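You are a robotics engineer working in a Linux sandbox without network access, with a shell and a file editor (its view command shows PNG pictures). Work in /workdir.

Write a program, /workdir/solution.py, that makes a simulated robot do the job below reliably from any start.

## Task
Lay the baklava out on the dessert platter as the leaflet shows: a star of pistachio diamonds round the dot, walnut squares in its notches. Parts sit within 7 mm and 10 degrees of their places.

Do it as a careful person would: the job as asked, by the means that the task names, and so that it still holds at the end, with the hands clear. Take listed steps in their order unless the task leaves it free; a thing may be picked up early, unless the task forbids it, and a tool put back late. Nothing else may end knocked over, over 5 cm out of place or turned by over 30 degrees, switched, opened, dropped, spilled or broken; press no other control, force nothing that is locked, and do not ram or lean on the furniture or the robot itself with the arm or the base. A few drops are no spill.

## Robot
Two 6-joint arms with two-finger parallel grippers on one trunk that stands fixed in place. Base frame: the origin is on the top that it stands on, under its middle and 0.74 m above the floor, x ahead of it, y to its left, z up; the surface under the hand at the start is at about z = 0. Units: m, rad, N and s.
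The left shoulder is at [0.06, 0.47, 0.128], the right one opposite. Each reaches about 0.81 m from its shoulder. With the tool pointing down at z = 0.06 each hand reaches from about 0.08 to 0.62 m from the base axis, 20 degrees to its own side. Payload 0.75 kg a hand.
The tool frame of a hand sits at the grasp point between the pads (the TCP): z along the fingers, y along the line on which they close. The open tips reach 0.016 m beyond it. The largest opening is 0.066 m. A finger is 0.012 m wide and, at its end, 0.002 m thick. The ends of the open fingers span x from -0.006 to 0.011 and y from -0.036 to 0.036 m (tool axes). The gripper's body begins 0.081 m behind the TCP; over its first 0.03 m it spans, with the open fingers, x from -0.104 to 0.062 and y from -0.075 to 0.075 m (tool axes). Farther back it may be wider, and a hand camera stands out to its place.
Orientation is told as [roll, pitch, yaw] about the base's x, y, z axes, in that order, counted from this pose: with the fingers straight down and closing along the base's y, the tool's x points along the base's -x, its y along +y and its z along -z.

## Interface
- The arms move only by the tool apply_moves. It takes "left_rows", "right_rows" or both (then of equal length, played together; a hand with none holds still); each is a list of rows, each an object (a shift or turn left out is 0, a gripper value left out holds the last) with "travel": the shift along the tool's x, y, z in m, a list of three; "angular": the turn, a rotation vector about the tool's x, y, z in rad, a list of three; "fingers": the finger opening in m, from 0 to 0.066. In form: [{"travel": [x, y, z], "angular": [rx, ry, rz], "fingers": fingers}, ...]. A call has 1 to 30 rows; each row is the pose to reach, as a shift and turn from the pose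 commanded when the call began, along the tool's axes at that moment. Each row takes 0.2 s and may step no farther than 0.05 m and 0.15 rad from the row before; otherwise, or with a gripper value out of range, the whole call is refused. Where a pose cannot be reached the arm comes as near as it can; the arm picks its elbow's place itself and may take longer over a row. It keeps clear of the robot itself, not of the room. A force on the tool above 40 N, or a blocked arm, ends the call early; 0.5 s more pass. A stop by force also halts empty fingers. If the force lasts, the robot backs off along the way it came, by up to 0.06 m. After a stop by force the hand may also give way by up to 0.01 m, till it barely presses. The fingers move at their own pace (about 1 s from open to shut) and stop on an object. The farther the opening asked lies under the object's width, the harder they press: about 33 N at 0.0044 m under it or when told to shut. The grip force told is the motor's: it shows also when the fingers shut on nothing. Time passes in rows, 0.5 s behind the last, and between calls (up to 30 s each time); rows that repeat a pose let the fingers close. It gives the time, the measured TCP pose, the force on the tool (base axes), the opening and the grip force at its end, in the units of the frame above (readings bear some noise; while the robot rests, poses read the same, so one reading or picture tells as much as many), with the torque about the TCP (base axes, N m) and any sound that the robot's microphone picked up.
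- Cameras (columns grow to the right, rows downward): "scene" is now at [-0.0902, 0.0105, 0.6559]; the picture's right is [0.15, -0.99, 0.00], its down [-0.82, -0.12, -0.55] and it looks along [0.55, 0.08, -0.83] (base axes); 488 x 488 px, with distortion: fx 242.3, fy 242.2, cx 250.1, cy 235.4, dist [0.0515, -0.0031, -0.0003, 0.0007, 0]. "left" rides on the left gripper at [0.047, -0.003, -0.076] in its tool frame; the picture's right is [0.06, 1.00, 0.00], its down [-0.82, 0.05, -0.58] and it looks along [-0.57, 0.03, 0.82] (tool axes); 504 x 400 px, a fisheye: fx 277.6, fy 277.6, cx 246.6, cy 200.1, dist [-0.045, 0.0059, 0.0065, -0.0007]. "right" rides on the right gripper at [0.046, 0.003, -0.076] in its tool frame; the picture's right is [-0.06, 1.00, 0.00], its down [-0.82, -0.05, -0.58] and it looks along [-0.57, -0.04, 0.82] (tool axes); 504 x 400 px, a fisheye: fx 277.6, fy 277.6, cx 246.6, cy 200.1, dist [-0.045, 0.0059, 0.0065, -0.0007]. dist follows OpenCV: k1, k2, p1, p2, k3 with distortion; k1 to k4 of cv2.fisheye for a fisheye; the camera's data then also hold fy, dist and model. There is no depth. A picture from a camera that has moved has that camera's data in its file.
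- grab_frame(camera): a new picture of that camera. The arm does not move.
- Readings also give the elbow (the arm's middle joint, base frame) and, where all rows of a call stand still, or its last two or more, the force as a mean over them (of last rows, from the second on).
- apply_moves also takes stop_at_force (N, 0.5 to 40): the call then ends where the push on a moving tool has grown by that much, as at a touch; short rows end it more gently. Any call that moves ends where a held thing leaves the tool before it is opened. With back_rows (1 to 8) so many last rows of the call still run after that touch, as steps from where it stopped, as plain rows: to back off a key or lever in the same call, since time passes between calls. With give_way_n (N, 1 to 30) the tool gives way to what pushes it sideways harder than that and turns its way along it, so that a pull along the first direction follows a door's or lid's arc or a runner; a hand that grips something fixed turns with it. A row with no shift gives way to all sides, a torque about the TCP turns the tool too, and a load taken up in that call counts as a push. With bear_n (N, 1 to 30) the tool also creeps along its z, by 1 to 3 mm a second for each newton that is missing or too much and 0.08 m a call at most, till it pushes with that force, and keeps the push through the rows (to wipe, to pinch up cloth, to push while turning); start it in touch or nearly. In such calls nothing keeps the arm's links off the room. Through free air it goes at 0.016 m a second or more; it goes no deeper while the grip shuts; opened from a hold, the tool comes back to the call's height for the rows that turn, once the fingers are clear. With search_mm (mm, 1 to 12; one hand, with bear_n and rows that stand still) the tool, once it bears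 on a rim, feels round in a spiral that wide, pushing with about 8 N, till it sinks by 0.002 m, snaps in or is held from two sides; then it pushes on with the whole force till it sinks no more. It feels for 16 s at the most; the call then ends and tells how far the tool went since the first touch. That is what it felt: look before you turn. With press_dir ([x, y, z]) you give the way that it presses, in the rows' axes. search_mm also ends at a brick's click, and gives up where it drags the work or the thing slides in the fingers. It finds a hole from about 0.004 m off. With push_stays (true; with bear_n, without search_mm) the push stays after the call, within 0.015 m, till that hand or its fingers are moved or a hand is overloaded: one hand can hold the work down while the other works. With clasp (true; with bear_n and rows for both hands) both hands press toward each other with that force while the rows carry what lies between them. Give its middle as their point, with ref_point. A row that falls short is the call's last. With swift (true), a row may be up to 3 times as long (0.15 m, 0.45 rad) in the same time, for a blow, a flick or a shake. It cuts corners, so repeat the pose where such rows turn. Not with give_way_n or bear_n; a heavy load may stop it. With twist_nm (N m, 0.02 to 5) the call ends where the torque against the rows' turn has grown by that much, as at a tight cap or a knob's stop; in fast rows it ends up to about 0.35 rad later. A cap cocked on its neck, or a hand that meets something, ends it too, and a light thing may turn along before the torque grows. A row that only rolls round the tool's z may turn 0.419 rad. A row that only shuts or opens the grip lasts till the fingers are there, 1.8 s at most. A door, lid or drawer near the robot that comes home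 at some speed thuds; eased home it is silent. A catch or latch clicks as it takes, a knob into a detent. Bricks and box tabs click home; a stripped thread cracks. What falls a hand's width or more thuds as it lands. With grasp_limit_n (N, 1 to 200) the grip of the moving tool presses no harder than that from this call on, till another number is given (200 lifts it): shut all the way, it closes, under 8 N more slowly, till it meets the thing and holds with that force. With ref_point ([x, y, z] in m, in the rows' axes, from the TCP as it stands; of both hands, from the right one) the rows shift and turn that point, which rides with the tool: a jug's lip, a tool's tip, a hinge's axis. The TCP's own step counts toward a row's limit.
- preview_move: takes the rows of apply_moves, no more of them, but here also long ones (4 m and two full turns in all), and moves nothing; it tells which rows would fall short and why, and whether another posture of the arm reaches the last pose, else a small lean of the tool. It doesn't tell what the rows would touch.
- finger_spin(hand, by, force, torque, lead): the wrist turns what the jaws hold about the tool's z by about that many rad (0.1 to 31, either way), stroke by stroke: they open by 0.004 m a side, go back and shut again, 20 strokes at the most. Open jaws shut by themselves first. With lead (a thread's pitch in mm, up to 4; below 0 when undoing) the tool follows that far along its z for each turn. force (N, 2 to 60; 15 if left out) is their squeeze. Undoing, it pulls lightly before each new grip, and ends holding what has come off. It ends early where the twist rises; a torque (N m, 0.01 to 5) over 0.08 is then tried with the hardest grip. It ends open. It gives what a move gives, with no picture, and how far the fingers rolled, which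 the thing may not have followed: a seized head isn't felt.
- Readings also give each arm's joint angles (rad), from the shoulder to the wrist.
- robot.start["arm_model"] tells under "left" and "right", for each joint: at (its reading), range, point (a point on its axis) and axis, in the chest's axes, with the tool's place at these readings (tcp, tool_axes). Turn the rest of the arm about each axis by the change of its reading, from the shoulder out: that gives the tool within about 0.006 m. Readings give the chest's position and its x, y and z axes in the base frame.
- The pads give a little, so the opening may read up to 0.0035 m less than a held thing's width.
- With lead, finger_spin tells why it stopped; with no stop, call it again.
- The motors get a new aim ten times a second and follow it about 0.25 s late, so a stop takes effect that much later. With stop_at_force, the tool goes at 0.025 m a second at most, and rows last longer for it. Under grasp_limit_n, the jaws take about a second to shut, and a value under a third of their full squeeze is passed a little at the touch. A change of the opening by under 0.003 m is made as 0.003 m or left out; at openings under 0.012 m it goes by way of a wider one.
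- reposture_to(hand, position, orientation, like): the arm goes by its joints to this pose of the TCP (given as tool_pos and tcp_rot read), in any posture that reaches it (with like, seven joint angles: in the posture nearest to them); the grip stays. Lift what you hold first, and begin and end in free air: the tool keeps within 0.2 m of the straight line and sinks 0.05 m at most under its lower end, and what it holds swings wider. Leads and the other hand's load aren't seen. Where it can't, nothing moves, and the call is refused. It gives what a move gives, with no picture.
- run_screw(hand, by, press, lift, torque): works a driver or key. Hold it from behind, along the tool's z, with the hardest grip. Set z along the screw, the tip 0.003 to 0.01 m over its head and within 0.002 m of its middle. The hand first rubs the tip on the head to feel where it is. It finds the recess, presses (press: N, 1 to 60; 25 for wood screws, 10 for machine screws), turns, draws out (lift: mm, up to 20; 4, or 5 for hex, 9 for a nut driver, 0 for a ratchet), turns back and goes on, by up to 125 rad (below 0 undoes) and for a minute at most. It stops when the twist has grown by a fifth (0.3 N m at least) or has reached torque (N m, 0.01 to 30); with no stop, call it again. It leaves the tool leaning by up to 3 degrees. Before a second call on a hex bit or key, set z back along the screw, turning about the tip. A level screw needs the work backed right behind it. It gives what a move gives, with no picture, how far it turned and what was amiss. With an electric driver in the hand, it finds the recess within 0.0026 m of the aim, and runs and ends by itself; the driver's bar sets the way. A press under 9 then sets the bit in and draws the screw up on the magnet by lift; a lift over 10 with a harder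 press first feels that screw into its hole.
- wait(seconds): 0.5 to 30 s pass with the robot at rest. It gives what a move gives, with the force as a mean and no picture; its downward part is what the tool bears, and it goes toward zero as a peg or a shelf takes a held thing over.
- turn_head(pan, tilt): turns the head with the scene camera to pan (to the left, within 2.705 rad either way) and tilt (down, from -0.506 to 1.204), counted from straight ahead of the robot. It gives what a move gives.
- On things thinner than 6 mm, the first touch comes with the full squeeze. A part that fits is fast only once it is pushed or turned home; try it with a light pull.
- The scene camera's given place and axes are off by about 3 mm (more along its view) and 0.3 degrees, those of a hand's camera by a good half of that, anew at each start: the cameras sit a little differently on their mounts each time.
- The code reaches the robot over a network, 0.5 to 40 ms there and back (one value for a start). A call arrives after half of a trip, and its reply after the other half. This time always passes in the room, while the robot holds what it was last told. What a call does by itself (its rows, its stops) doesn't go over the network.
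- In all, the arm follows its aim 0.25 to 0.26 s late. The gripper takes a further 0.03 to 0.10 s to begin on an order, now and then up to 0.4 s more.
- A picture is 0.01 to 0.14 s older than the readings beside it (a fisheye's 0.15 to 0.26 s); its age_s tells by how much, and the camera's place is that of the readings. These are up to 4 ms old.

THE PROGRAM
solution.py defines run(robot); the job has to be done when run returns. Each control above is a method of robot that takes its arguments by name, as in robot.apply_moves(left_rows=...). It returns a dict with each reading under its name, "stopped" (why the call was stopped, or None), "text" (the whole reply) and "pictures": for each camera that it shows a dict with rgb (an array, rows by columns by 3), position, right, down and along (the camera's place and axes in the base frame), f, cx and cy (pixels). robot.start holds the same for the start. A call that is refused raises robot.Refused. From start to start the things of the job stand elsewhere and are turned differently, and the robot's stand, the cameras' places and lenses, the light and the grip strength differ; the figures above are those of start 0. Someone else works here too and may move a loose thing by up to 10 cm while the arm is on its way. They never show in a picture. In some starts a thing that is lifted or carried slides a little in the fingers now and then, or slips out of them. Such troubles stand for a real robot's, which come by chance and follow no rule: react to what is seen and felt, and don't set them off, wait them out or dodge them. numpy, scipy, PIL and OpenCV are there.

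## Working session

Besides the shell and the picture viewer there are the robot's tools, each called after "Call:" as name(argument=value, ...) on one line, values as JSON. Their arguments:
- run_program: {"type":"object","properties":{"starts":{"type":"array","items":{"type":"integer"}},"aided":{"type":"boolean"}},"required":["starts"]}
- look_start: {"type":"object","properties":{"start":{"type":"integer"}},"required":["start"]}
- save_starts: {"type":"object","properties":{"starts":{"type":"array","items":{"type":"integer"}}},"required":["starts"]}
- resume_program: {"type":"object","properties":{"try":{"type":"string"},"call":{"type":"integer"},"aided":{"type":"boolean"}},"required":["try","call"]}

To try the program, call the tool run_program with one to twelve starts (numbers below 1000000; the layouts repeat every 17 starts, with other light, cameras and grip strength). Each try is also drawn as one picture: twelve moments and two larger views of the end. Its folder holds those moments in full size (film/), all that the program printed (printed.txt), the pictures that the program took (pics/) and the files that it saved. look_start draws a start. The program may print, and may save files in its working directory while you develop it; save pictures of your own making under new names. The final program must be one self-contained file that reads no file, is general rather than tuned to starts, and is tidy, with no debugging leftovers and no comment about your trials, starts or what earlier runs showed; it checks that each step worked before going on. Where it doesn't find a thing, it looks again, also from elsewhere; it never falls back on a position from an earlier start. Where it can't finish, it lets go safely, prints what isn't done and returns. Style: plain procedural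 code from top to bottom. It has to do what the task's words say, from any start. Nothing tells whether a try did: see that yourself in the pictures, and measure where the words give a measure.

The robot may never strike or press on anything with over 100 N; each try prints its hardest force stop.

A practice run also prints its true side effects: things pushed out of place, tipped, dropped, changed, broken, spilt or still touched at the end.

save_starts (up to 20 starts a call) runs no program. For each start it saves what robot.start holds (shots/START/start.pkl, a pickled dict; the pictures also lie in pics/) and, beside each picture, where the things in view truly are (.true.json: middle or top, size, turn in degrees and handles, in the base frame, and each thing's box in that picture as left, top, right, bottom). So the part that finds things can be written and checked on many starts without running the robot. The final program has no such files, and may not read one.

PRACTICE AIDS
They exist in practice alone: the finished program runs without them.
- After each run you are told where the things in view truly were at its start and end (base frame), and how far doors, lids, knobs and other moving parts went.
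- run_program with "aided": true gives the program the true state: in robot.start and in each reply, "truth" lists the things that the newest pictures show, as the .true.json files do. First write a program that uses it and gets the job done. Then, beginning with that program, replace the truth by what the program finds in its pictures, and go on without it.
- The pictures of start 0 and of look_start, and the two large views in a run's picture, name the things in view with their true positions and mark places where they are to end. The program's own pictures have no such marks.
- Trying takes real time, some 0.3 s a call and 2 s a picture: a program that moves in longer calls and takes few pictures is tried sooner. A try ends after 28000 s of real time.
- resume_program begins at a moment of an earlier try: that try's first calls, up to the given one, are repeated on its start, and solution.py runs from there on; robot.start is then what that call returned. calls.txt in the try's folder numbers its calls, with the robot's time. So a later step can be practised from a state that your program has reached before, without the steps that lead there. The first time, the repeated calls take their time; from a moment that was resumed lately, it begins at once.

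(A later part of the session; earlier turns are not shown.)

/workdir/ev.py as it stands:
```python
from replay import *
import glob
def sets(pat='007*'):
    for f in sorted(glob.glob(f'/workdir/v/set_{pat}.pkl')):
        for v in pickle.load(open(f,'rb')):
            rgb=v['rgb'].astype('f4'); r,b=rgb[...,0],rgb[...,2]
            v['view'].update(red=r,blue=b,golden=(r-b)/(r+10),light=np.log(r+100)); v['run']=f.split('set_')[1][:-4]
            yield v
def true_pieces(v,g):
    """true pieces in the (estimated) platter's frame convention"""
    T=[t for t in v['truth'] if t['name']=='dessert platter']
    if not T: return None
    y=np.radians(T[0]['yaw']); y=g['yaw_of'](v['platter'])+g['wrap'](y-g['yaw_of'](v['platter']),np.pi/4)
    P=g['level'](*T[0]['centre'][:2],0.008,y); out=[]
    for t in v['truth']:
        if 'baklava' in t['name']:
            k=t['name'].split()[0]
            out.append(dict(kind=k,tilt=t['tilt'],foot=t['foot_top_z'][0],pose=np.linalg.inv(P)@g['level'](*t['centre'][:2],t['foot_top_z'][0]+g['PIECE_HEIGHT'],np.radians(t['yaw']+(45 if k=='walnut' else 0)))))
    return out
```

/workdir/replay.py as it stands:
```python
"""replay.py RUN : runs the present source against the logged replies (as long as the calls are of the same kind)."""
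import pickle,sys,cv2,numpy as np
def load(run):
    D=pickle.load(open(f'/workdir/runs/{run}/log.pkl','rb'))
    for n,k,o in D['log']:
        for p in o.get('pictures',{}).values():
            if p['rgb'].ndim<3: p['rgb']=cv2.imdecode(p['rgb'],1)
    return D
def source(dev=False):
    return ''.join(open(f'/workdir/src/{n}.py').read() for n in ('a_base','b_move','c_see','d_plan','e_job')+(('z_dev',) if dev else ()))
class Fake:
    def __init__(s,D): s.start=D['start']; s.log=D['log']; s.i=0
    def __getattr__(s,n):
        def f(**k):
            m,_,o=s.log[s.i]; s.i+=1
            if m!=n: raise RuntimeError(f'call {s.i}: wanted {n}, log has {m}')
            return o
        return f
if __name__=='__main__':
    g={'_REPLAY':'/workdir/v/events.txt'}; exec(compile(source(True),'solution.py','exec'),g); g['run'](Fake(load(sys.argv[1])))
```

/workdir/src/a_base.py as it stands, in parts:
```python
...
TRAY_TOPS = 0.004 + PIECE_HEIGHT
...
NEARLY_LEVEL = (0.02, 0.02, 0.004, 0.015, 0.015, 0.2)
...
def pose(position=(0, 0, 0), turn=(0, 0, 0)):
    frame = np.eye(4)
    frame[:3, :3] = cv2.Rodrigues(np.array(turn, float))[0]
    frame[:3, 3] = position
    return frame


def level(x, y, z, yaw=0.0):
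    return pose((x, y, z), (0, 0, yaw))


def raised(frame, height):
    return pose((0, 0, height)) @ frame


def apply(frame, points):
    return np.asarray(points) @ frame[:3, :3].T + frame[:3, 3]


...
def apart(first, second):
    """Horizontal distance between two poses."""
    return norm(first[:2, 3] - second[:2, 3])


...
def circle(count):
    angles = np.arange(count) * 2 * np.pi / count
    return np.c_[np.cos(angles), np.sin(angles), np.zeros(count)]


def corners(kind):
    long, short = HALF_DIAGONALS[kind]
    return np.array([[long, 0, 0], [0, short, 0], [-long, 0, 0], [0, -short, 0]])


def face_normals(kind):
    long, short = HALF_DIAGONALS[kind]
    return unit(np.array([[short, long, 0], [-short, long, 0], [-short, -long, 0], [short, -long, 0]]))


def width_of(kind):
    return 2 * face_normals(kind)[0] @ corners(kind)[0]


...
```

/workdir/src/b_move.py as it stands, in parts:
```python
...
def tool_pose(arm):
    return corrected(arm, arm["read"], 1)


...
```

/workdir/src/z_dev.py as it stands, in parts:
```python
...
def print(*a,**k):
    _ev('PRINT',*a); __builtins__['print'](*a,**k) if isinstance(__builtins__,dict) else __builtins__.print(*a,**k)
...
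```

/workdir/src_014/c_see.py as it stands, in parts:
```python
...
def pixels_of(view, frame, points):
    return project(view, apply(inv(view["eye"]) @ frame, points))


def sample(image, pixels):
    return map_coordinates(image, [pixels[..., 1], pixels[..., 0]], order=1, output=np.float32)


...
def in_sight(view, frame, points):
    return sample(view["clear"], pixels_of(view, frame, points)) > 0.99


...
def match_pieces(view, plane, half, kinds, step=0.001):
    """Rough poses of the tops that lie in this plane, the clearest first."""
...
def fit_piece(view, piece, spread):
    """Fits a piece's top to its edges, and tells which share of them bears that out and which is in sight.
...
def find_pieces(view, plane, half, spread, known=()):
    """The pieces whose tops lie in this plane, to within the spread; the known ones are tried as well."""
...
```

View /workdir/v/a.png

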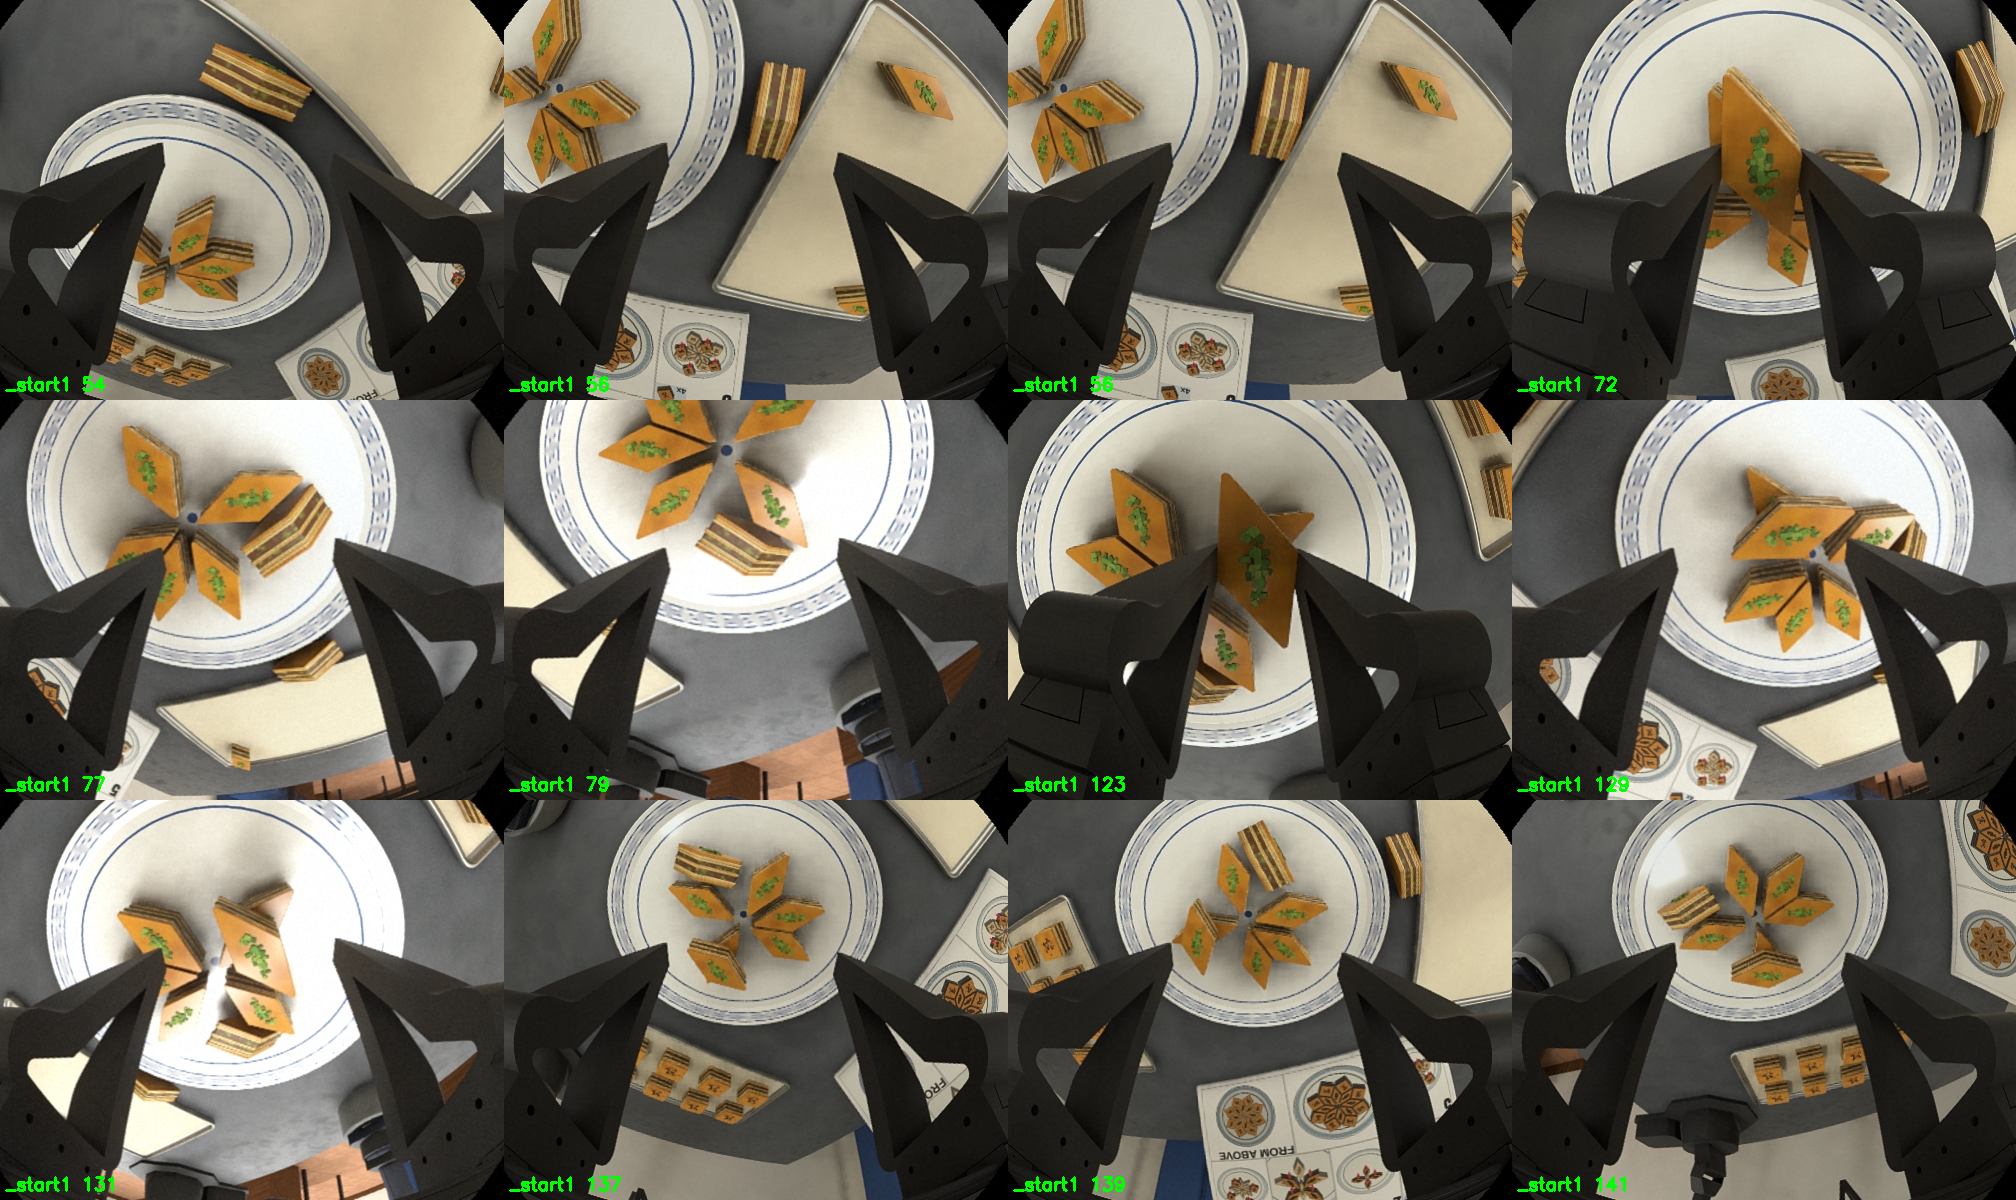

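```bash
cd /workdir && cat > e6.py <<'E'
from ev import *
import time
exec(source())
LOOSE=(0.02,0.02,0.01,0.25,0.25,0.2)
def find_askew(view,near,kinds):
    planes=[near,raised(near,0.027)]+[raised(near,0.003)@pose(turn=0.35*way) for way in circle(6)]
    seeds=[s for plane in planes for s in [s for s in match_pieces(view,plane,0.07,kinds) if apart(s['pose'],near)<0.03][:3]]
    return sorted((fit_piece(view,fit_piece(view,s,LOOSE),LOOSE) for s in seeds),key=lambda f:-f['support'])
rng=np.random.default_rng(0)
for pat in ('014_start5','017*','018*'):
  for v in sets(pat):
    if not v['truth']: continue
    for t in v['truth']:
        if 'bakl' in t['name'] and (3<t['tilt']<60 or 0.045<t['centre'][2]<0.052) and v['arm']['opening']>0.05:
            c=np.array(t['centre']); near=level(*(c[:2]+rng.normal(0,0.006,2)),0.033); d=norm(v['view']['eye'][:3,3]-c)
            if d>0.24 or not in_sight(v['view'],level(*c+[0,0,0.012]),circle(8)*0.025).all(): continue
            F=find_askew(v['view'],near,[t['name'].split()[0]]); out=''; seen=[]
            for f in F:
                if any(norm(f['pose'][:3,3]-s)<0.005 for s in seen): continue
                seen.append(f['pose'][:3,3]); m=apply(f['pose'],(0,0,-0.0116))
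                if len(seen)<3: out+=f" | s {f['support']:.2f} sh {f['shown']:.2f} err {np.round((m-c)*1000).astype(int).tolist()} tilt {np.degrees(np.arccos(f['pose'][2,2])):.0f}"
            print(v['run'],v['i'],t['name'][0],'z',c[2],'tilt',t['tilt'],f'd {d:.2f}',out)
E
time python3 e6.py
```

```text
014_start5 316 w z 0.022 tilt 11 d 0.15  | s 1.00 sh 1.00 err [-1, 5, 0] tilt 12 | s 0.88 sh 1.00 err [-4, 3, 5] tilt 26
014_start5 318 w z 0.022 tilt 11 d 0.11  | s 1.00 sh 1.00 err [-2, 4, 1] tilt 19 | s 0.64 sh 1.00 err [0, 9, 4] tilt 16
014_start5 329 w z 0.023 tilt 13 d 0.22  | s 1.00 sh 0.98 err [-5, -1, 2] tilt 14 | s 0.81 sh 0.95 err [-9, -3, -4] tilt 5
014_start5 331 w z 0.023 tilt 13 d 0.20  | s 0.92 sh 0.98 err [-5, -3, 1] tilt 14 | s 0.80 sh 1.00 err [-3, 2, 3] tilt 5
014_start5 349 w z 0.023 tilt 13 d 0.21  | s 1.00 sh 1.00 err [-7, 5, 2] tilt 15 | s 0.80 sh 1.00 err [-9, -3, -2] tilt 3
014_start5 351 w z 0.023 tilt 13 d 0.19  | s 1.00 sh 1.00 err [-6, 6, 0] tilt 13 | s 0.83 sh 1.00 err [-8, -2, -2] tilt 3
014_start5 392 w z 0.023 tilt 13 d 0.15  | s 0.92 sh 1.00 err [-2, 5, -2] tilt 12 | s 0.48 sh 1.00 err [-5, -12, 25] tilt 6
014_start5 394 w z 0.023 tilt 13 d 0.11  | s 1.00 sh 1.00 err [-2, 6, -1] tilt 13 | s 0.61 sh 1.00 err [1, 10, 1] tilt 19
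014_start5 454 w z 0.022 tilt 11 d 0.15  | s 1.00 sh 1.00 err [-2, 5, -2] tilt 11 | s 0.59 sh 1.00 err [0, 6, 0] tilt 21
014_start5 456 w z 0.022 tilt 11 d 0.11  | s 0.91 sh 1.00 err [-2, 5, -1] tilt 13 | s 0.59 sh 1.00 err [0, 8, 2] tilt 20
017_start1 50 w z 0.023 tilt 22 d 0.18  | s 1.00 sh 1.00 err [-4, 5, 2] tilt 19 | s 0.77 sh 1.00 err [-9, 0, 14] tilt 11
017_start1 52 w z 0.023 tilt 22 d 0.17  | s 0.95 sh 1.00 err [-2, 2, 4] tilt 2 | s 0.52 sh 1.00 err [3, -2, 24] tilt 10
017_start1 55 w z 0.023 tilt 22 d 0.18  | s 0.98 sh 1.00 err [-6, 7, 5] tilt 22 | s 0.88 sh 1.00 err [-10, 12, 19] tilt 24
017_start1 72 w z 0.023 tilt 22 d 0.21  | s 1.00 sh 1.00 err [-10, 8, 5] tilt 22 | s 0.91 sh 1.00 err [-13, 9, 6] tilt 20
017_start1 97 w z 0.049 tilt 0 d 0.16  | s 0.95 sh 1.00 err [3, -1, 0] tilt 1 | s 0.70 sh 1.00 err [1, 13, 2] tilt 35
017_start1 99 w z 0.049 tilt 0 d 0.16  | s 0.95 sh 1.00 err [3, 0, 1] tilt 3 | s 0.62 sh 1.00 err [-9, -2, 4] tilt 28
017_start1 102 w z 0.049 tilt 0 d 0.15  | s 0.91 sh 1.00 err [4, 0, 3] tilt 7 | s 0.88 sh 1.00 err [3, -2, -2] tilt 1
017_start1 121 w z 0.049 tilt 0 d 0.18  | s 0.83 sh 1.00 err [-9, 4, 4] tilt 3 | s 0.72 sh 1.00 err [-1, 28, -20] tilt 23
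017_start1 142 w z 0.023 tilt 22 d 0.23  | s 0.94 sh 0.92 err [-8, 6, 2] tilt 20 | s 0.72 sh 1.00 err [-26, -2, 13] tilt 42
017_start1 147 w z 0.049 tilt 0 d 0.21  | s 0.72 sh 0.75 err [-8, 2, 5] tilt 3 | s 0.70 sh 1.00 err [-3, -2, -2] tilt 23
017_start1 166 w z 0.049 tilt 0 d 0.15  | s 0.89 sh 1.00 err [-6, 7, -1] tilt 3 | s 0.72 sh 1.00 err [-14, -2, -3] tilt 23
017_start1 168 w z 0.049 tilt 0 d 0.15  | s 0.91 sh 1.00 err [-6, 7, 0] tilt 4 | s 0.64 sh 1.00 err [1, 8, -27] tilt 17
017_start1 168 w z 0.049 tilt 0 d 0.24  | s 0.98 sh 1.00 err [-2, 3, 5] tilt 1 | s 0.72 sh 1.00 err [5, -1, 9] tilt 21
017_start1 171 w z 0.049 tilt 0 d 0.16  | s 1.00 sh 1.00 err [-5, 6, -1] tilt 3 | s 0.64 sh 1.00 err [-12, -5, -2] tilt 45
017_start1 188 w z 0.049 tilt 0 d 0.17  | s 1.00 sh 1.00 err [-6, 6, 0] tilt 1 | s 0.77 sh 1.00 err [-4, 11, -8] tilt 19
017_start1 188 w z 0.049 tilt 0 d 0.15  | s 0.78 sh 1.00 err [-8, 7, 0] tilt 6 | s 0.66 sh 1.00 err [-15, -3, 26] tilt 22
017_start1 190 w z 0.049 tilt 0 d 0.15 
017_start1 190 w z 0.049 tilt 0 d 0.18  | s 1.00 sh 1.00 err [-7, 7, 0] tilt 3 | s 0.64 sh 1.00 err [-9, -2, -27] tilt 27
017_start1 193 w z 0.049 tilt 0 d 0.16  | s 0.91 sh 1.00 err [-7, 7, 1] tilt 1 | s 0.64 sh 1.00 err [-7, 20, 28] tilt 46
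017_start1 197 w z 0.049 tilt 0 d 0.24  | s 1.00 sh 1.00 err [-7, 8, -3] tilt 6 | s 0.70 sh 1.00 err [-18, -1, 1] tilt 38
018_start1 129 p z 0.049 tilt 0 d 0.15  | s 0.98 sh 1.00 err [-8, 6, 3] tilt 1 | s 0.69 sh 1.00 err [-3, -4, 21] tilt 49
018_start1 131 p z 0.049 tilt 0 d 0.16  | s 0.72 sh 1.00 err [-8, 1, 13] tilt 33 | s 0.70 sh 1.00 err [1, -3, 5] tilt 29
018_start1 134 p z 0.049 tilt 0 d 0.15  | s 1.00 sh 1.00 err [-7, 6, 0] tilt 4 | s 0.70 sh 1.00 err [0, 9, 1] tilt 41
real	0m50.765s
user	0m49.848s
sys	0m0.726s
```

```bash
cd /workdir && cat > e7.py <<'E'
from ev import *
exec(source())
np.set_printoptions(linewidth=250,precision=2,suppress=True)
ims=[]; P={'walnut':[],'pistachio':[]}
for pat in ('014_start5','007_start15','018*'):
  for v in sets(pat):
    a=v['arm']
    if a['opening']<0.05 and a['opening']>0.046 or 0.035<a['opening']<0.06 and a['opening']>0.043:
        T=tool_pose(a)
        if not 0.07<T[2,3]<0.1: continue
        k='walnut' if a['opening']>0.05 else 'pistachio'
        F=[p for p in find_pieces(v['view'],level(*T[:2,3],TRAY_TOPS),0.06,NEARLY_LEVEL) if p['support']>0.9]
        for p in F[:1]:
            k=p['kind']; e=(inv(p['pose'])@v['view']['eye'])[:3,3]; N=face_normals(k); f=np.argmax(N@e)
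            if (N[f]@e-width_of(k)/2)/e[2]<0.35: continue
            C=corners(k); A,B=C[f],C[(f+1)%4]
            pts=A+np.linspace(0.1,0.9,60)[None,:,None]*(B-A)+np.arange(2,-30,-0.5)[:,None,None]*[0,0,0.001]
            px=pixels_of(v['view'],p['pose'],pts); im=np.dstack([sample(v['rgb'][...,c].astype('f4'),px) for c in (2,1,0)])
            if len(P[k])<8: ims.append(im)
            r=np.log(im[...,2]+20).mean(1); P[k].append(r-r[6:50].mean())
for k in P: print(k,len(P[k])); print(np.mean(P[k],0)[::2]); print(np.std(P[k],0)[::2])
ims+=[0*ims[0]]*(16-len(ims))
cv2.imwrite('v/a.png',cv2.resize(np.vstack([np.hstack(ims[:8]),np.hstack(ims[8:16])])*1.5,None,fx=3,fy=3))
E
python3 e7.py
```

```text
walnut 3
[ 0.27  0.22  0.22  0.28  0.32  0.29  0.22  0.03 -0.15 -0.2  -0.17 -0.1   0.    0.13  0.17  0.1  -0.07 -0.2  -0.25 -0.25 -0.19 -0.07  0.03  0.07  0.04 -0.01 -0.06 -0.09 -0.09 -0.06 -0.04 -0.02]
[0.07 0.04 0.01 0.01 0.03 0.03 0.03 0.09 0.03 0.04 0.04 0.01 0.01 0.   0.02 0.05 0.06 0.04 0.03 0.04 0.02 0.02 0.06 0.08 0.09 0.09 0.07 0.05 0.05 0.07 0.08 0.07]
pistachio 0
numpy/_core/fromnumeric.py:3860: RuntimeWarning: Mean of empty slice.
  return _methods._mean(a, axis=axis, dtype=dtype,
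numpy/_core/_methods.py:144: RuntimeWarning: invalid value encountered in scalar divide
  ret = ret.dtype.type(ret / rcount)
Traceback (most recent call last):
  File "/workdir/e7.py", line 21, in <module>
    for k in P: print(k,len(P[k])); print(np.mean(P[k],0)[::2]); print(np.std(P[k],0)[::2])
                                          ~~~~~~~~~~~~~~~^^^^^
IndexError: invalid index to scalar variable.
```

View /workdir/v/a.png

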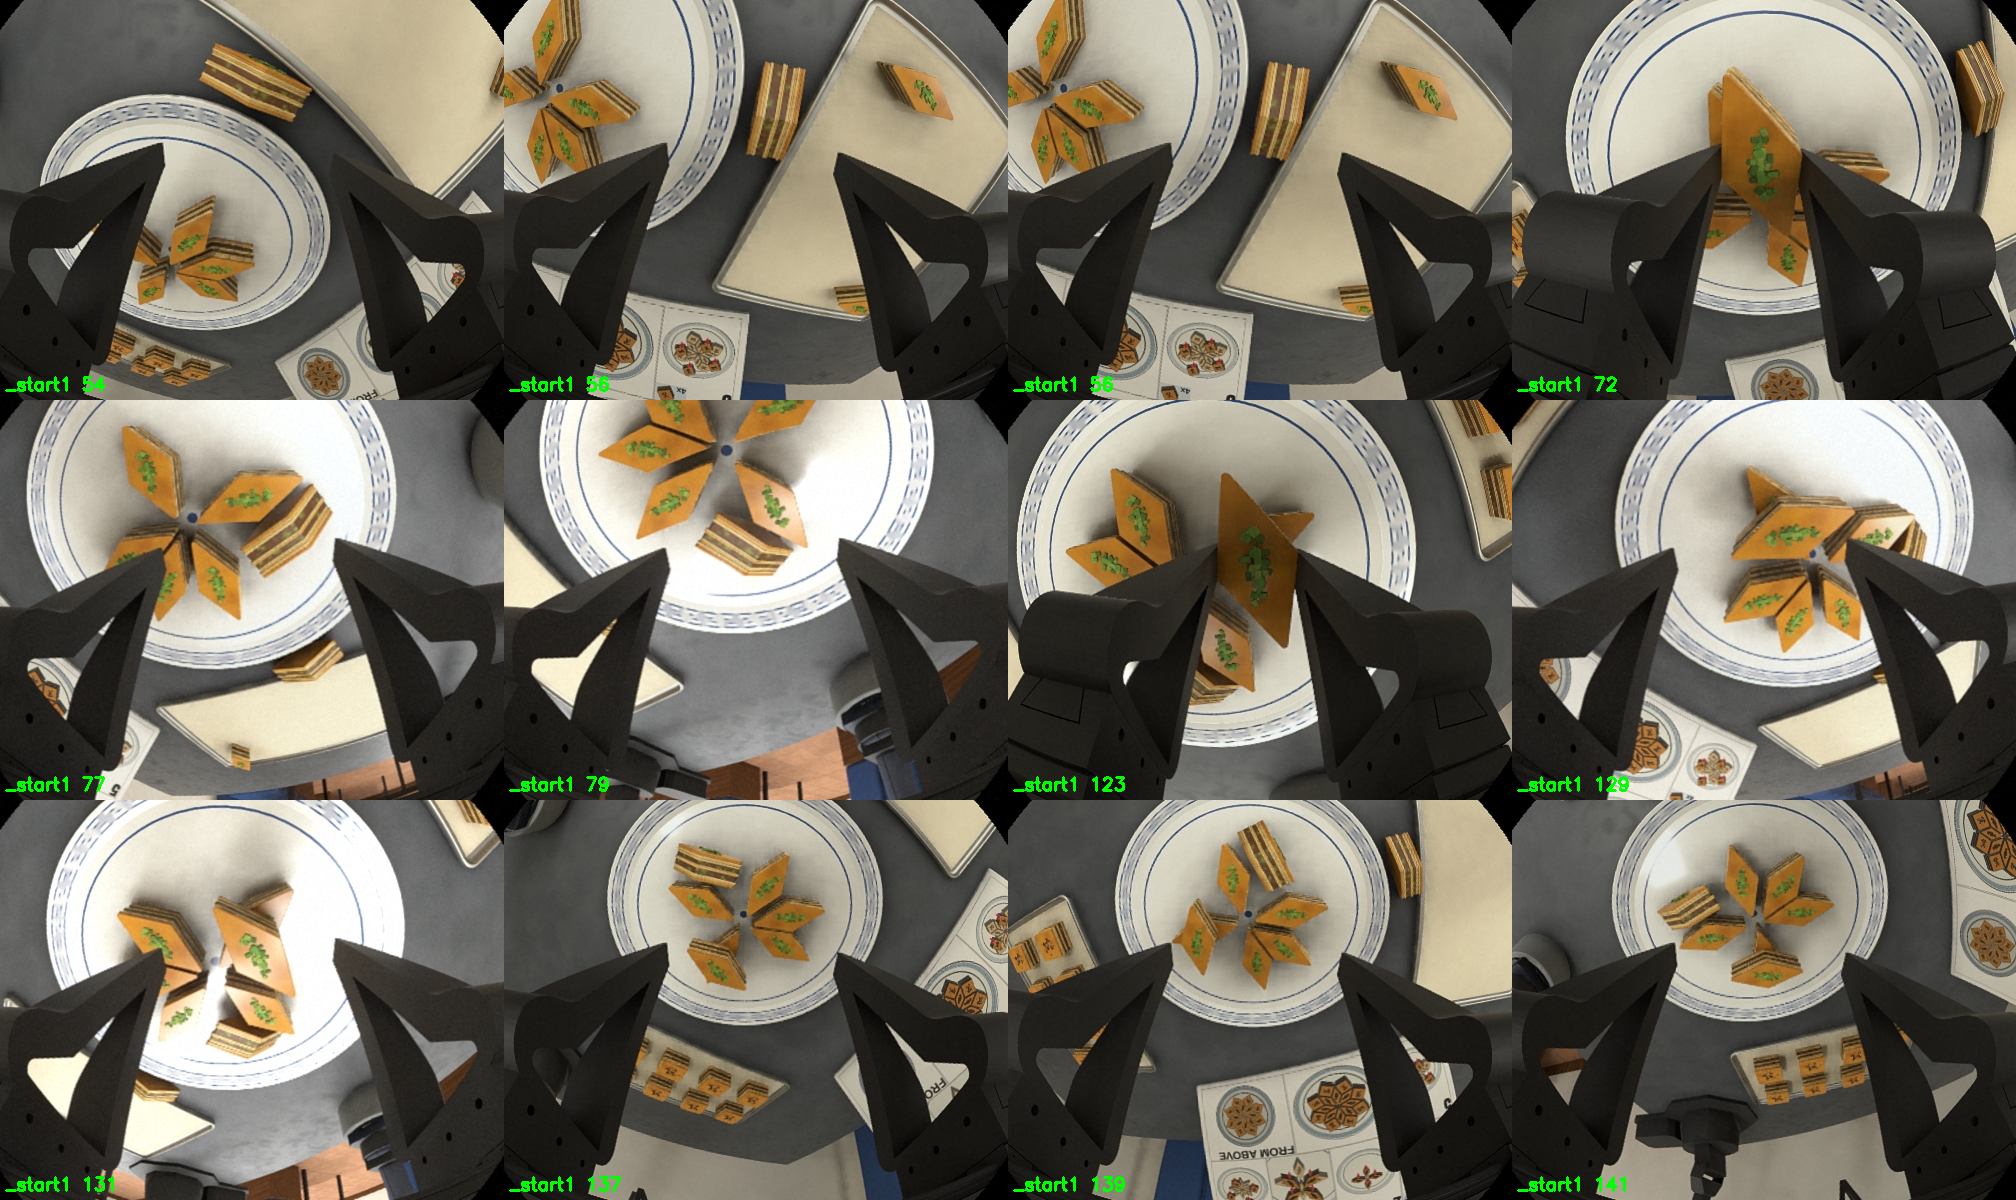

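```bash
cd /workdir && wc -l src/*.py && cat build.sh && cat src/a_base.py src/b_move.py
```

```text
  152 src/a_base.py
  230 src/b_move.py
  343 src/c_see.py
  162 src/d_plan.py
  387 src/e_job.py
   69 src/z_dev.py
 1343 total
#!/bin/bash
cd /workdir/src
if [ "$1" = final ]; then cat a_base.py b_move.py c_see.py d_plan.py e_job.py > ../solution.py; else cat a_base.py b_move.py c_see.py d_plan.py e_job.py z_dev.py > ../solution.py; fi
python3 -m py_compile ../solution.py && wc -l ../solution.py
"""Lays baklava out on the dessert platter: a star of eight pistachio diamonds round the dot and
eight walnut squares in its notches, in the order of the leaflet.

Poses are 4 x 4 matrices. A piece's frame sits in the middle of its top, with x along its long
diagonal. The platter's frame sits on its dot, with x along a point of the star.
"""
import cv2
import numpy as np
from numpy.linalg import inv, norm
from scipy.ndimage import gaussian_filter1d, map_coordinates, minimum_filter1d, uniform_filter1d
from scipy.sparse.csgraph import dijkstra
from scipy.spatial.transform import Rotation

# The things (m).
HALF_DIAGONALS = {"pistachio": (0.0377, 0.0156), "walnut": (0.0297, 0.0297)}
SYMMETRY = {"pistachio": np.pi, "walnut": np.pi / 2}
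PIECE_HEIGHT = 0.0256
TRAY_TOPS = 0.004 + PIECE_HEIGHT
FLOOR_Z = 0.008
RING_RADIUS = 0.115
RIM_RADIUS = 0.1492
RIM_RISE = 0.008

# The key pattern on the platter's rim: two of its waves (per turn), from 0.129 m outward, mm by mm.
RIM_WAVES = {56: np.array([1, 4, 8, 4, -3, 0, 4, 5, -1j, -4j, -5j, 2j, 3j, -2j, -13j, -4j]) / 20,
             32: np.array([1, 2, 4, 4, 3, 4, 7, 8, 8, 8, 6, 4, 3, 3, 2, 0]) / 20}
RIM_WAVES_TURN = np.radians(-0.6)

# The leaflet: kind, distance from the dot and directions (degrees) of each step's pieces.
STEPS = [("pistachio", 0.0427, (0, 90, 180, 270)),
         ("pistachio", 0.0427, (45, 135, 225, 315)),
         ("walnut", 0.0786, (22.5, 112.5, 202.5, 292.5)),
         ("walnut", 0.0786, (67.5, 157.5, 247.5, 337.5))]

# The star is laid a little wide, so that each piece finds room between its neighbours (share, m, rad).
LOOSENESS = 0.027
MOST_SHIFT = 0.004
LASTING_SHIFT = 0.002
BODY_ROOM = 0.0035
PLACE_TOLERANCE = (0.006, np.radians(8))

# The arm and the gripper (m, N).
JOINTS = [0, 1, 3, 4, 5, 6]
TOOL_DOWN = np.diag([-1.0, 1.0, -1.0, 1.0])
WRIST_TO_TCP = 0.2
ARM_LENGTH = 0.606
FULL_OPENING = 0.066
PAD_X = 0.0038
TIP_Z = 0.0155
TIP_THICKNESS = 0.002
TIP_CORNERS = [(PAD_X - 0.0055, 0, TIP_Z), (PAD_X + 0.0055, 0, TIP_Z)]
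FINGER_TAPER = 0.35
GRIP_DEPTH = 0.0056
GRIP_FORCE = 3.0
LEAST_PLAY = 0.0013
FINGER_SWING = 0.006
TIP_CLEARANCE = 0.0036
CARRY_HEIGHT = 0.042
LINE_UP_HEIGHT = 0.02
LEANS = np.radians([0, 8, -8, 16, -16, 24, -24])
HANDOVER_COST = 1.2

# How far a fitted pose may stray from the expected one, along and about x, y and z (m, rad).
UNKNOWN = (0.02, 0.02, 0.01, 0.05, 0.05, 0.2)
ON_LEVEL = (0.02, 0.02, 0.0005, 0.005, 0.005, 0.2)
NEARLY_LEVEL = (0.02, 0.02, 0.004, 0.015, 0.015, 0.2)
IN_HAND = (0.02, 0.02, 0.003, 0.03, 0.03, 0.1)


# ---------------------------------------------------------------- geometry

def pose(position=(0, 0, 0), turn=(0, 0, 0)):
    frame = np.eye(4)
    frame[:3, :3] = cv2.Rodrigues(np.array(turn, float))[0]
    frame[:3, 3] = position
    return frame


def level(x, y, z, yaw=0.0):
    return pose((x, y, z), (0, 0, yaw))


def raised(frame, height):
    return pose((0, 0, height)) @ frame


def apply(frame, points):
    return np.asarray(points) @ frame[:3, :3].T + frame[:3, 3]


def turn_of(frame):
    return Rotation.from_matrix(frame[:3, :3]).as_rotvec()


def difference(goal, frame):
    """The shift and the turn from one pose to another."""
    return np.r_[goal[:3, 3] - frame[:3, 3], turn_of(goal @ inv(frame))]


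def yaw_of(frame):
    return np.arctan2(frame[1, 0], frame[0, 0])


def apart(first, second):
    """Horizontal distance between two poses."""
    return norm(first[:2, 3] - second[:2, 3])


def wrap(angle, period=2 * np.pi):
    return (angle + period / 2) % period - period / 2


def unit(vectors):
    return vectors / norm(vectors, axis=-1, keepdims=True)


def circle(count):
    angles = np.arange(count) * 2 * np.pi / count
    return np.c_[np.cos(angles), np.sin(angles), np.zeros(count)]


def corners(kind):
    long, short = HALF_DIAGONALS[kind]
    return np.array([[long, 0, 0], [0, short, 0], [-long, 0, 0], [0, -short, 0]])


def face_normals(kind):
    long, short = HALF_DIAGONALS[kind]
    return unit(np.array([[short, long, 0], [-short, long, 0], [-short, -long, 0], [short, -long, 0]]))


def width_of(kind):
    return 2 * face_normals(kind)[0] @ corners(kind)[0]


def outline(piece):
    return apply(piece["pose"], corners(piece["kind"]))[:, :2]


def gap(first, second, shifts=np.zeros(2)):
    """Clear distance between two parallelograms (negative if they overlap), the first one shifted."""
    sides = np.vstack([first - np.roll(first, 1, 0), second - np.roll(second, 1, 0)])
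    axes = unit(sides[:, ::-1] * [1, -1]).T
    return ((second @ axes).min(0) - (first @ axes).max(0) - shifts @ axes).max(-1)


def turned_like(kind, frame, model):
    """Of the poses that leave a piece looking the same, the one that is turned most like the model."""
    yaw = yaw_of(inv(frame) @ model)
    return frame @ level(0, 0, 0, yaw - wrap(yaw, SYMMETRY[kind]))


# ---------------------------------------------------------------- arms

def make_arm(robot, name):
    """Everything that is known about one arm; the camera's mount, tilt and drop are refined later."""
    start = robot.start
    model = start["arm_model"][name]
    chest = np.array(start["chest position"])
    tool = pose(np.array(model["tcp"]) + chest)
    tool[:3, :3] = Rotation.from_matrix(np.array(model["tool_axes"]).T).as_matrix()
    arm = {"name": name, "tool": tool,
           "at": np.array(model["at"])[JOINTS],
           "limits": np.array(model["range"])[JOINTS],
           "points": np.array(model["point"])[JOINTS] + chest,
           "axes": unit(np.array(model["axis"])[JOINTS]),
           "shoulder": np.array(model["point"][1]) + chest,
           "tilt": np.zeros(3), "drop": 0.0, "learnt": np.zeros((2, 6)),
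           "parked": False, "load": None}
    note_readings(arm, start)
    arm["mount"] = inv(arm["read"]) @ camera_pose(start["pictures"][name])
    return arm


def forward(arm, q):
    """The tool's pose and the Jacobian at these joint angles."""
    frame, points, axes = np.eye(4), [], []
    for point, axis, angle in zip(arm["points"], arm["axes"], q - arm["at"]):
        points.append(apply(frame, point))
        axes.append(frame[:3, :3] @ axis)
        frame = frame @ pose(point, axis * angle) @ pose(-point)
    frame = frame @ arm["tool"]
    return frame, np.vstack([np.cross(axes, frame[:3, 3] - points).T, np.transpose(axes)])


def inverse(arm, goal, q):
    """The joint angles near q that give the tool this pose."""
    for _ in range(40):
        frame, jacobian = forward(arm, q)
        miss = difference(goal, frame)
        if abs(miss).max() < 1e-6:
            break
        step = np.linalg.lstsq(jacobian, miss, rcond=1e-4)[0]
        q = q + step * min(1.0, 0.3 / abs(step).max())
    return np.r_[q[:5], wrap(q[5])]


def wrist_offset(arm, tool):
    return apply(tool, (0, 0, -WRIST_TO_TCP)) - arm["shoulder"]


def azimuth(arm, tool):
    offset = wrist_offset(arm, tool)
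    return np.arctan2(offset[1], offset[0])


def roll_of(arm, tool):
    return wrap(yaw_of(tool @ TOOL_DOWN) - azimuth(arm, tool))


def corrected(arm, tool, sign):
    """From the motors' reading to the true pose (sign 1) or back (sign -1)."""
    tilt = apply(level(0, 0, 0, azimuth(arm, tool)), arm["tilt"])
    frame = pose(turn=sign * tilt) @ tool
    frame[:3, 3] = tool[:3, 3] - [0, 0, sign * arm["drop"]]
    return frame


def tool_pose(arm):
    return corrected(arm, arm["read"], 1)


def in_reach(arm, tool, spare=0.0):
    """Whether the elbow, the shoulder and the wrist allow this pose, with some length to spare."""
    tool = corrected(arm, tool, -1)
    offset = wrist_offset(arm, tool)
    length = norm(offset) + spare
    if not 0.18 < length < ARM_LENGTH - 0.007:
        return False
    shoulder = np.arccos(offset[2] / length) - np.arccos(length / ARM_LENGTH)
    return shoulder < arm["limits"][1, 1] - 0.02 and abs(roll_of(arm, tool)) < 2.85 - 20 * spare


def note_readings(arm, reply):
    """Blends the read joint angles and the read pose, which err in different ways."""
    name = arm["name"]
    turn = Rotation.from_euler("xyz", reply[name + "_tcp_rot"]).as_rotvec()
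    read = pose(reply[name + "_tool_pos"], turn) @ TOOL_DOWN
    q = np.array(reply[name + "_joint angles"])[JOINTS]
    frame, jacobian = forward(arm, q)
    weighted = jacobian.T * [12, 12, 12, 0.5, 0.5, 0.5]
    arm["q"] = q + np.linalg.solve(weighted @ jacobian + np.eye(6), weighted @ difference(read, frame))
    arm["read"] = forward(arm, arm["q"])[0]
    arm["opening"] = reply[name + "_width"]


def lag(arm, q, way):
    """How far from its command each joint comes to rest after turning up (1), down (-1) or not (0).

    Gravity and friction give two edges; between them a joint doesn't move."""
    extra = norm(wrist_offset(arm, forward(arm, q)[0])[:2]) - 0.45
    up = np.array([-4.3, 6 + 26 * extra, 4 + 7 * extra, -1.5, -2, -5.2]) / 1000 + arm["learnt"][0]
    down = np.array([4.3, 29 + 80 * extra, 18 + 12 * extra, 1.5, 2, 5.2]) / 1000 + arm["learnt"][1]
    return (up + down) / 2 + way * (up - down) / 2


def set_aim(robot, arm, aim):
    """Goes to a pose by the joints, after which the commanded pose is known exactly."""
    orientation = Rotation.from_matrix((aim @ TOOL_DOWN)[:3, :3]).as_euler("xyz")
    like = np.insert(inverse(arm, aim, arm["q"]), 2, 0.0)
    reply = robot.reposture_to(hand=arm["name"], position=aim[:3, 3].tolist(),
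                               orientation=orientation.tolist(), like=like.tolist())
    arm["aim"] = aim
    note_readings(arm, reply)


def renew_aim(robot, arm):
    """Takes up a known command where the arm stands."""
    arm["learnt"] = np.zeros((2, 6))
    set_aim(robot, arm, forward(arm, np.clip(arm["q"] - lag(arm, arm["q"], 0), *arm["limits"].T))[0])


def drifted(arm):
    """Whether the robot's command has strayed from the one noted here, which shows as a one-sided lag."""
    return abs(arm["learnt"].mean(0)).max() > 0.007


def recover(robot, arm):
    """After a move that ended early: rises into free air and takes up a known command again."""
    up = arm["read"][2, :3]
    rows = [{"travel": (up * height).tolist()} for height in (0.01, 0.03, 0.05)]
    note_readings(arm, robot.apply_moves(**{arm["name"] + "_rows": rows}))
    renew_aim(robot, arm)


def play(robot, arm, commands, openings, **options):
    """Plays joint commands as rows. Tells whether the arm went through them all."""
    arm["parked"] = False
    for first in range(0, len(commands), 24):
        aims = [forward(arm, q)[0] for q in commands[first:first + 24]]
        rows = []
        for aim, opening in zip(aims, openings[first:]):
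            step = inv(arm["aim"]) @ aim
            rows.append({"travel": step[:3, 3].tolist(), "angular": turn_of(step).tolist()})
            if opening is not None:
                rows[-1]["fingers"] = float(opening)
        reply = robot.apply_moves(**{arm["name"] + "_rows": rows}, **options)
        arm["aim"] = aims[-1]
        note_readings(arm, reply)
        off = arm["q"] - commands[first + len(aims) - 1] - lag(arm, arm["q"], 0)
        if reply["stopped"] or abs(off).max() > 0.08:
            recover(robot, arm)
            return False
    return True


def straight_path(arm, q, goal):
    """Joint angles, one set a row, that ease the tool along a straight line to the goal."""
    q_goal = inverse(arm, goal, q)
    frames = [forward(arm, between)[0] for between in np.linspace(q, q_goal, 7)]
    length = norm(goal[:3, 3] - frames[0][:3, 3])
    turn = 6 * max(norm(turn_of(inv(first) @ second)) for first, second in zip(frames, frames[1:]))
    count, paces = int(np.sqrt(length / 0.004)), np.zeros(1)
    while paces.sum() < max(length / 0.032, turn / 0.125, abs(q_goal - q)[:3].max() / 0.12, 0.1):
        count += 1
        paces = np.minimum(np.minimum(np.arange(count) + 1, count - np.arange(count)) / 3.5, 1)
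    path = [q]
    for share in np.cumsum(paces) / paces.sum():
        between = q + share * (q_goal - q)
        frame = forward(arm, between)[0]
        frame[:3, 3] = (1 - share) * frames[0][:3, 3] + share * goal[:3, 3]
        path.append(inverse(arm, frame, between))


def travel(robot, arm, *goals, opening=None, touching=False):
    """Moves the tool through these poses, leading each joint by its lag. Free moves refine that lag."""
    if not all(in_reach(arm, goal) for goal in goals):
        return False
    q, commands = arm["q"], []
    for goal in goals:
        path = straight_path(arm, q, corrected(arm, goal, -1))
        ways = np.sign(np.diff(path, axis=0)) * (np.ptp(path, axis=0) > 0.001)
        commands += [at - lag(arm, at, way) for at, way in zip(path, [ways[0], *ways])]
        q = path[-1]
    commands.append(commands[-1])
    if not play(robot, arm, commands, [opening] * len(commands)):
        return False
    if not touching:
        change = np.clip(0.45 * (arm["q"] - q), -0.003, 0.003) * np.array([ways[-1] > 0, ways[-1] < 0])
        arm["learnt"] = np.clip(arm["learnt"] + change, -0.02, 0.02)
    return True


def settle(robot, arm, *goals, within=0.0012, opening=None):
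    """Travels, then repeats the last pose until the readings agree with it."""
    for _ in range(3):
        if not travel(robot, arm, *goals, opening=opening):
            return False
        if norm(difference(goals[-1], tool_pose(arm)) * [1, 1, 0.6, 0.03, 0.03, 0.03]) < within:
            break
        goals = goals[-1:]
    return True


def set_fingers(robot, arm, opening):
    """Takes the lead off the joints, so that they don't creep, and works the fingers gently."""
    rest = arm["q"] - lag(arm, arm["q"], 0)
    return play(robot, arm, [rest, rest, rest], [None, opening, opening], grasp_limit_n=GRIP_FORCE)


def rise(robot, arm, height):
    """Lifts the tool straight up, or as far as it reaches."""
    for part in (1.0, 0.75, 0.5, 0.25):
        goal = raised(tool_pose(arm), part * height)
        if in_reach(arm, goal):
            return travel(robot, arm, goal)
    return False


def park_pose(arm):
    return level(*(arm["shoulder"][:2] + [0.26, 0]), 0.22) @ TOOL_DOWN


def park(robot, arm):
    """Takes a hand out of the other one's way and out of the scene camera's view."""
    if not arm["parked"]:
        arm["parked"] = travel(robot, arm, park_pose(arm))
    if drifted(arm):
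        renew_aim(robot, arm)
```

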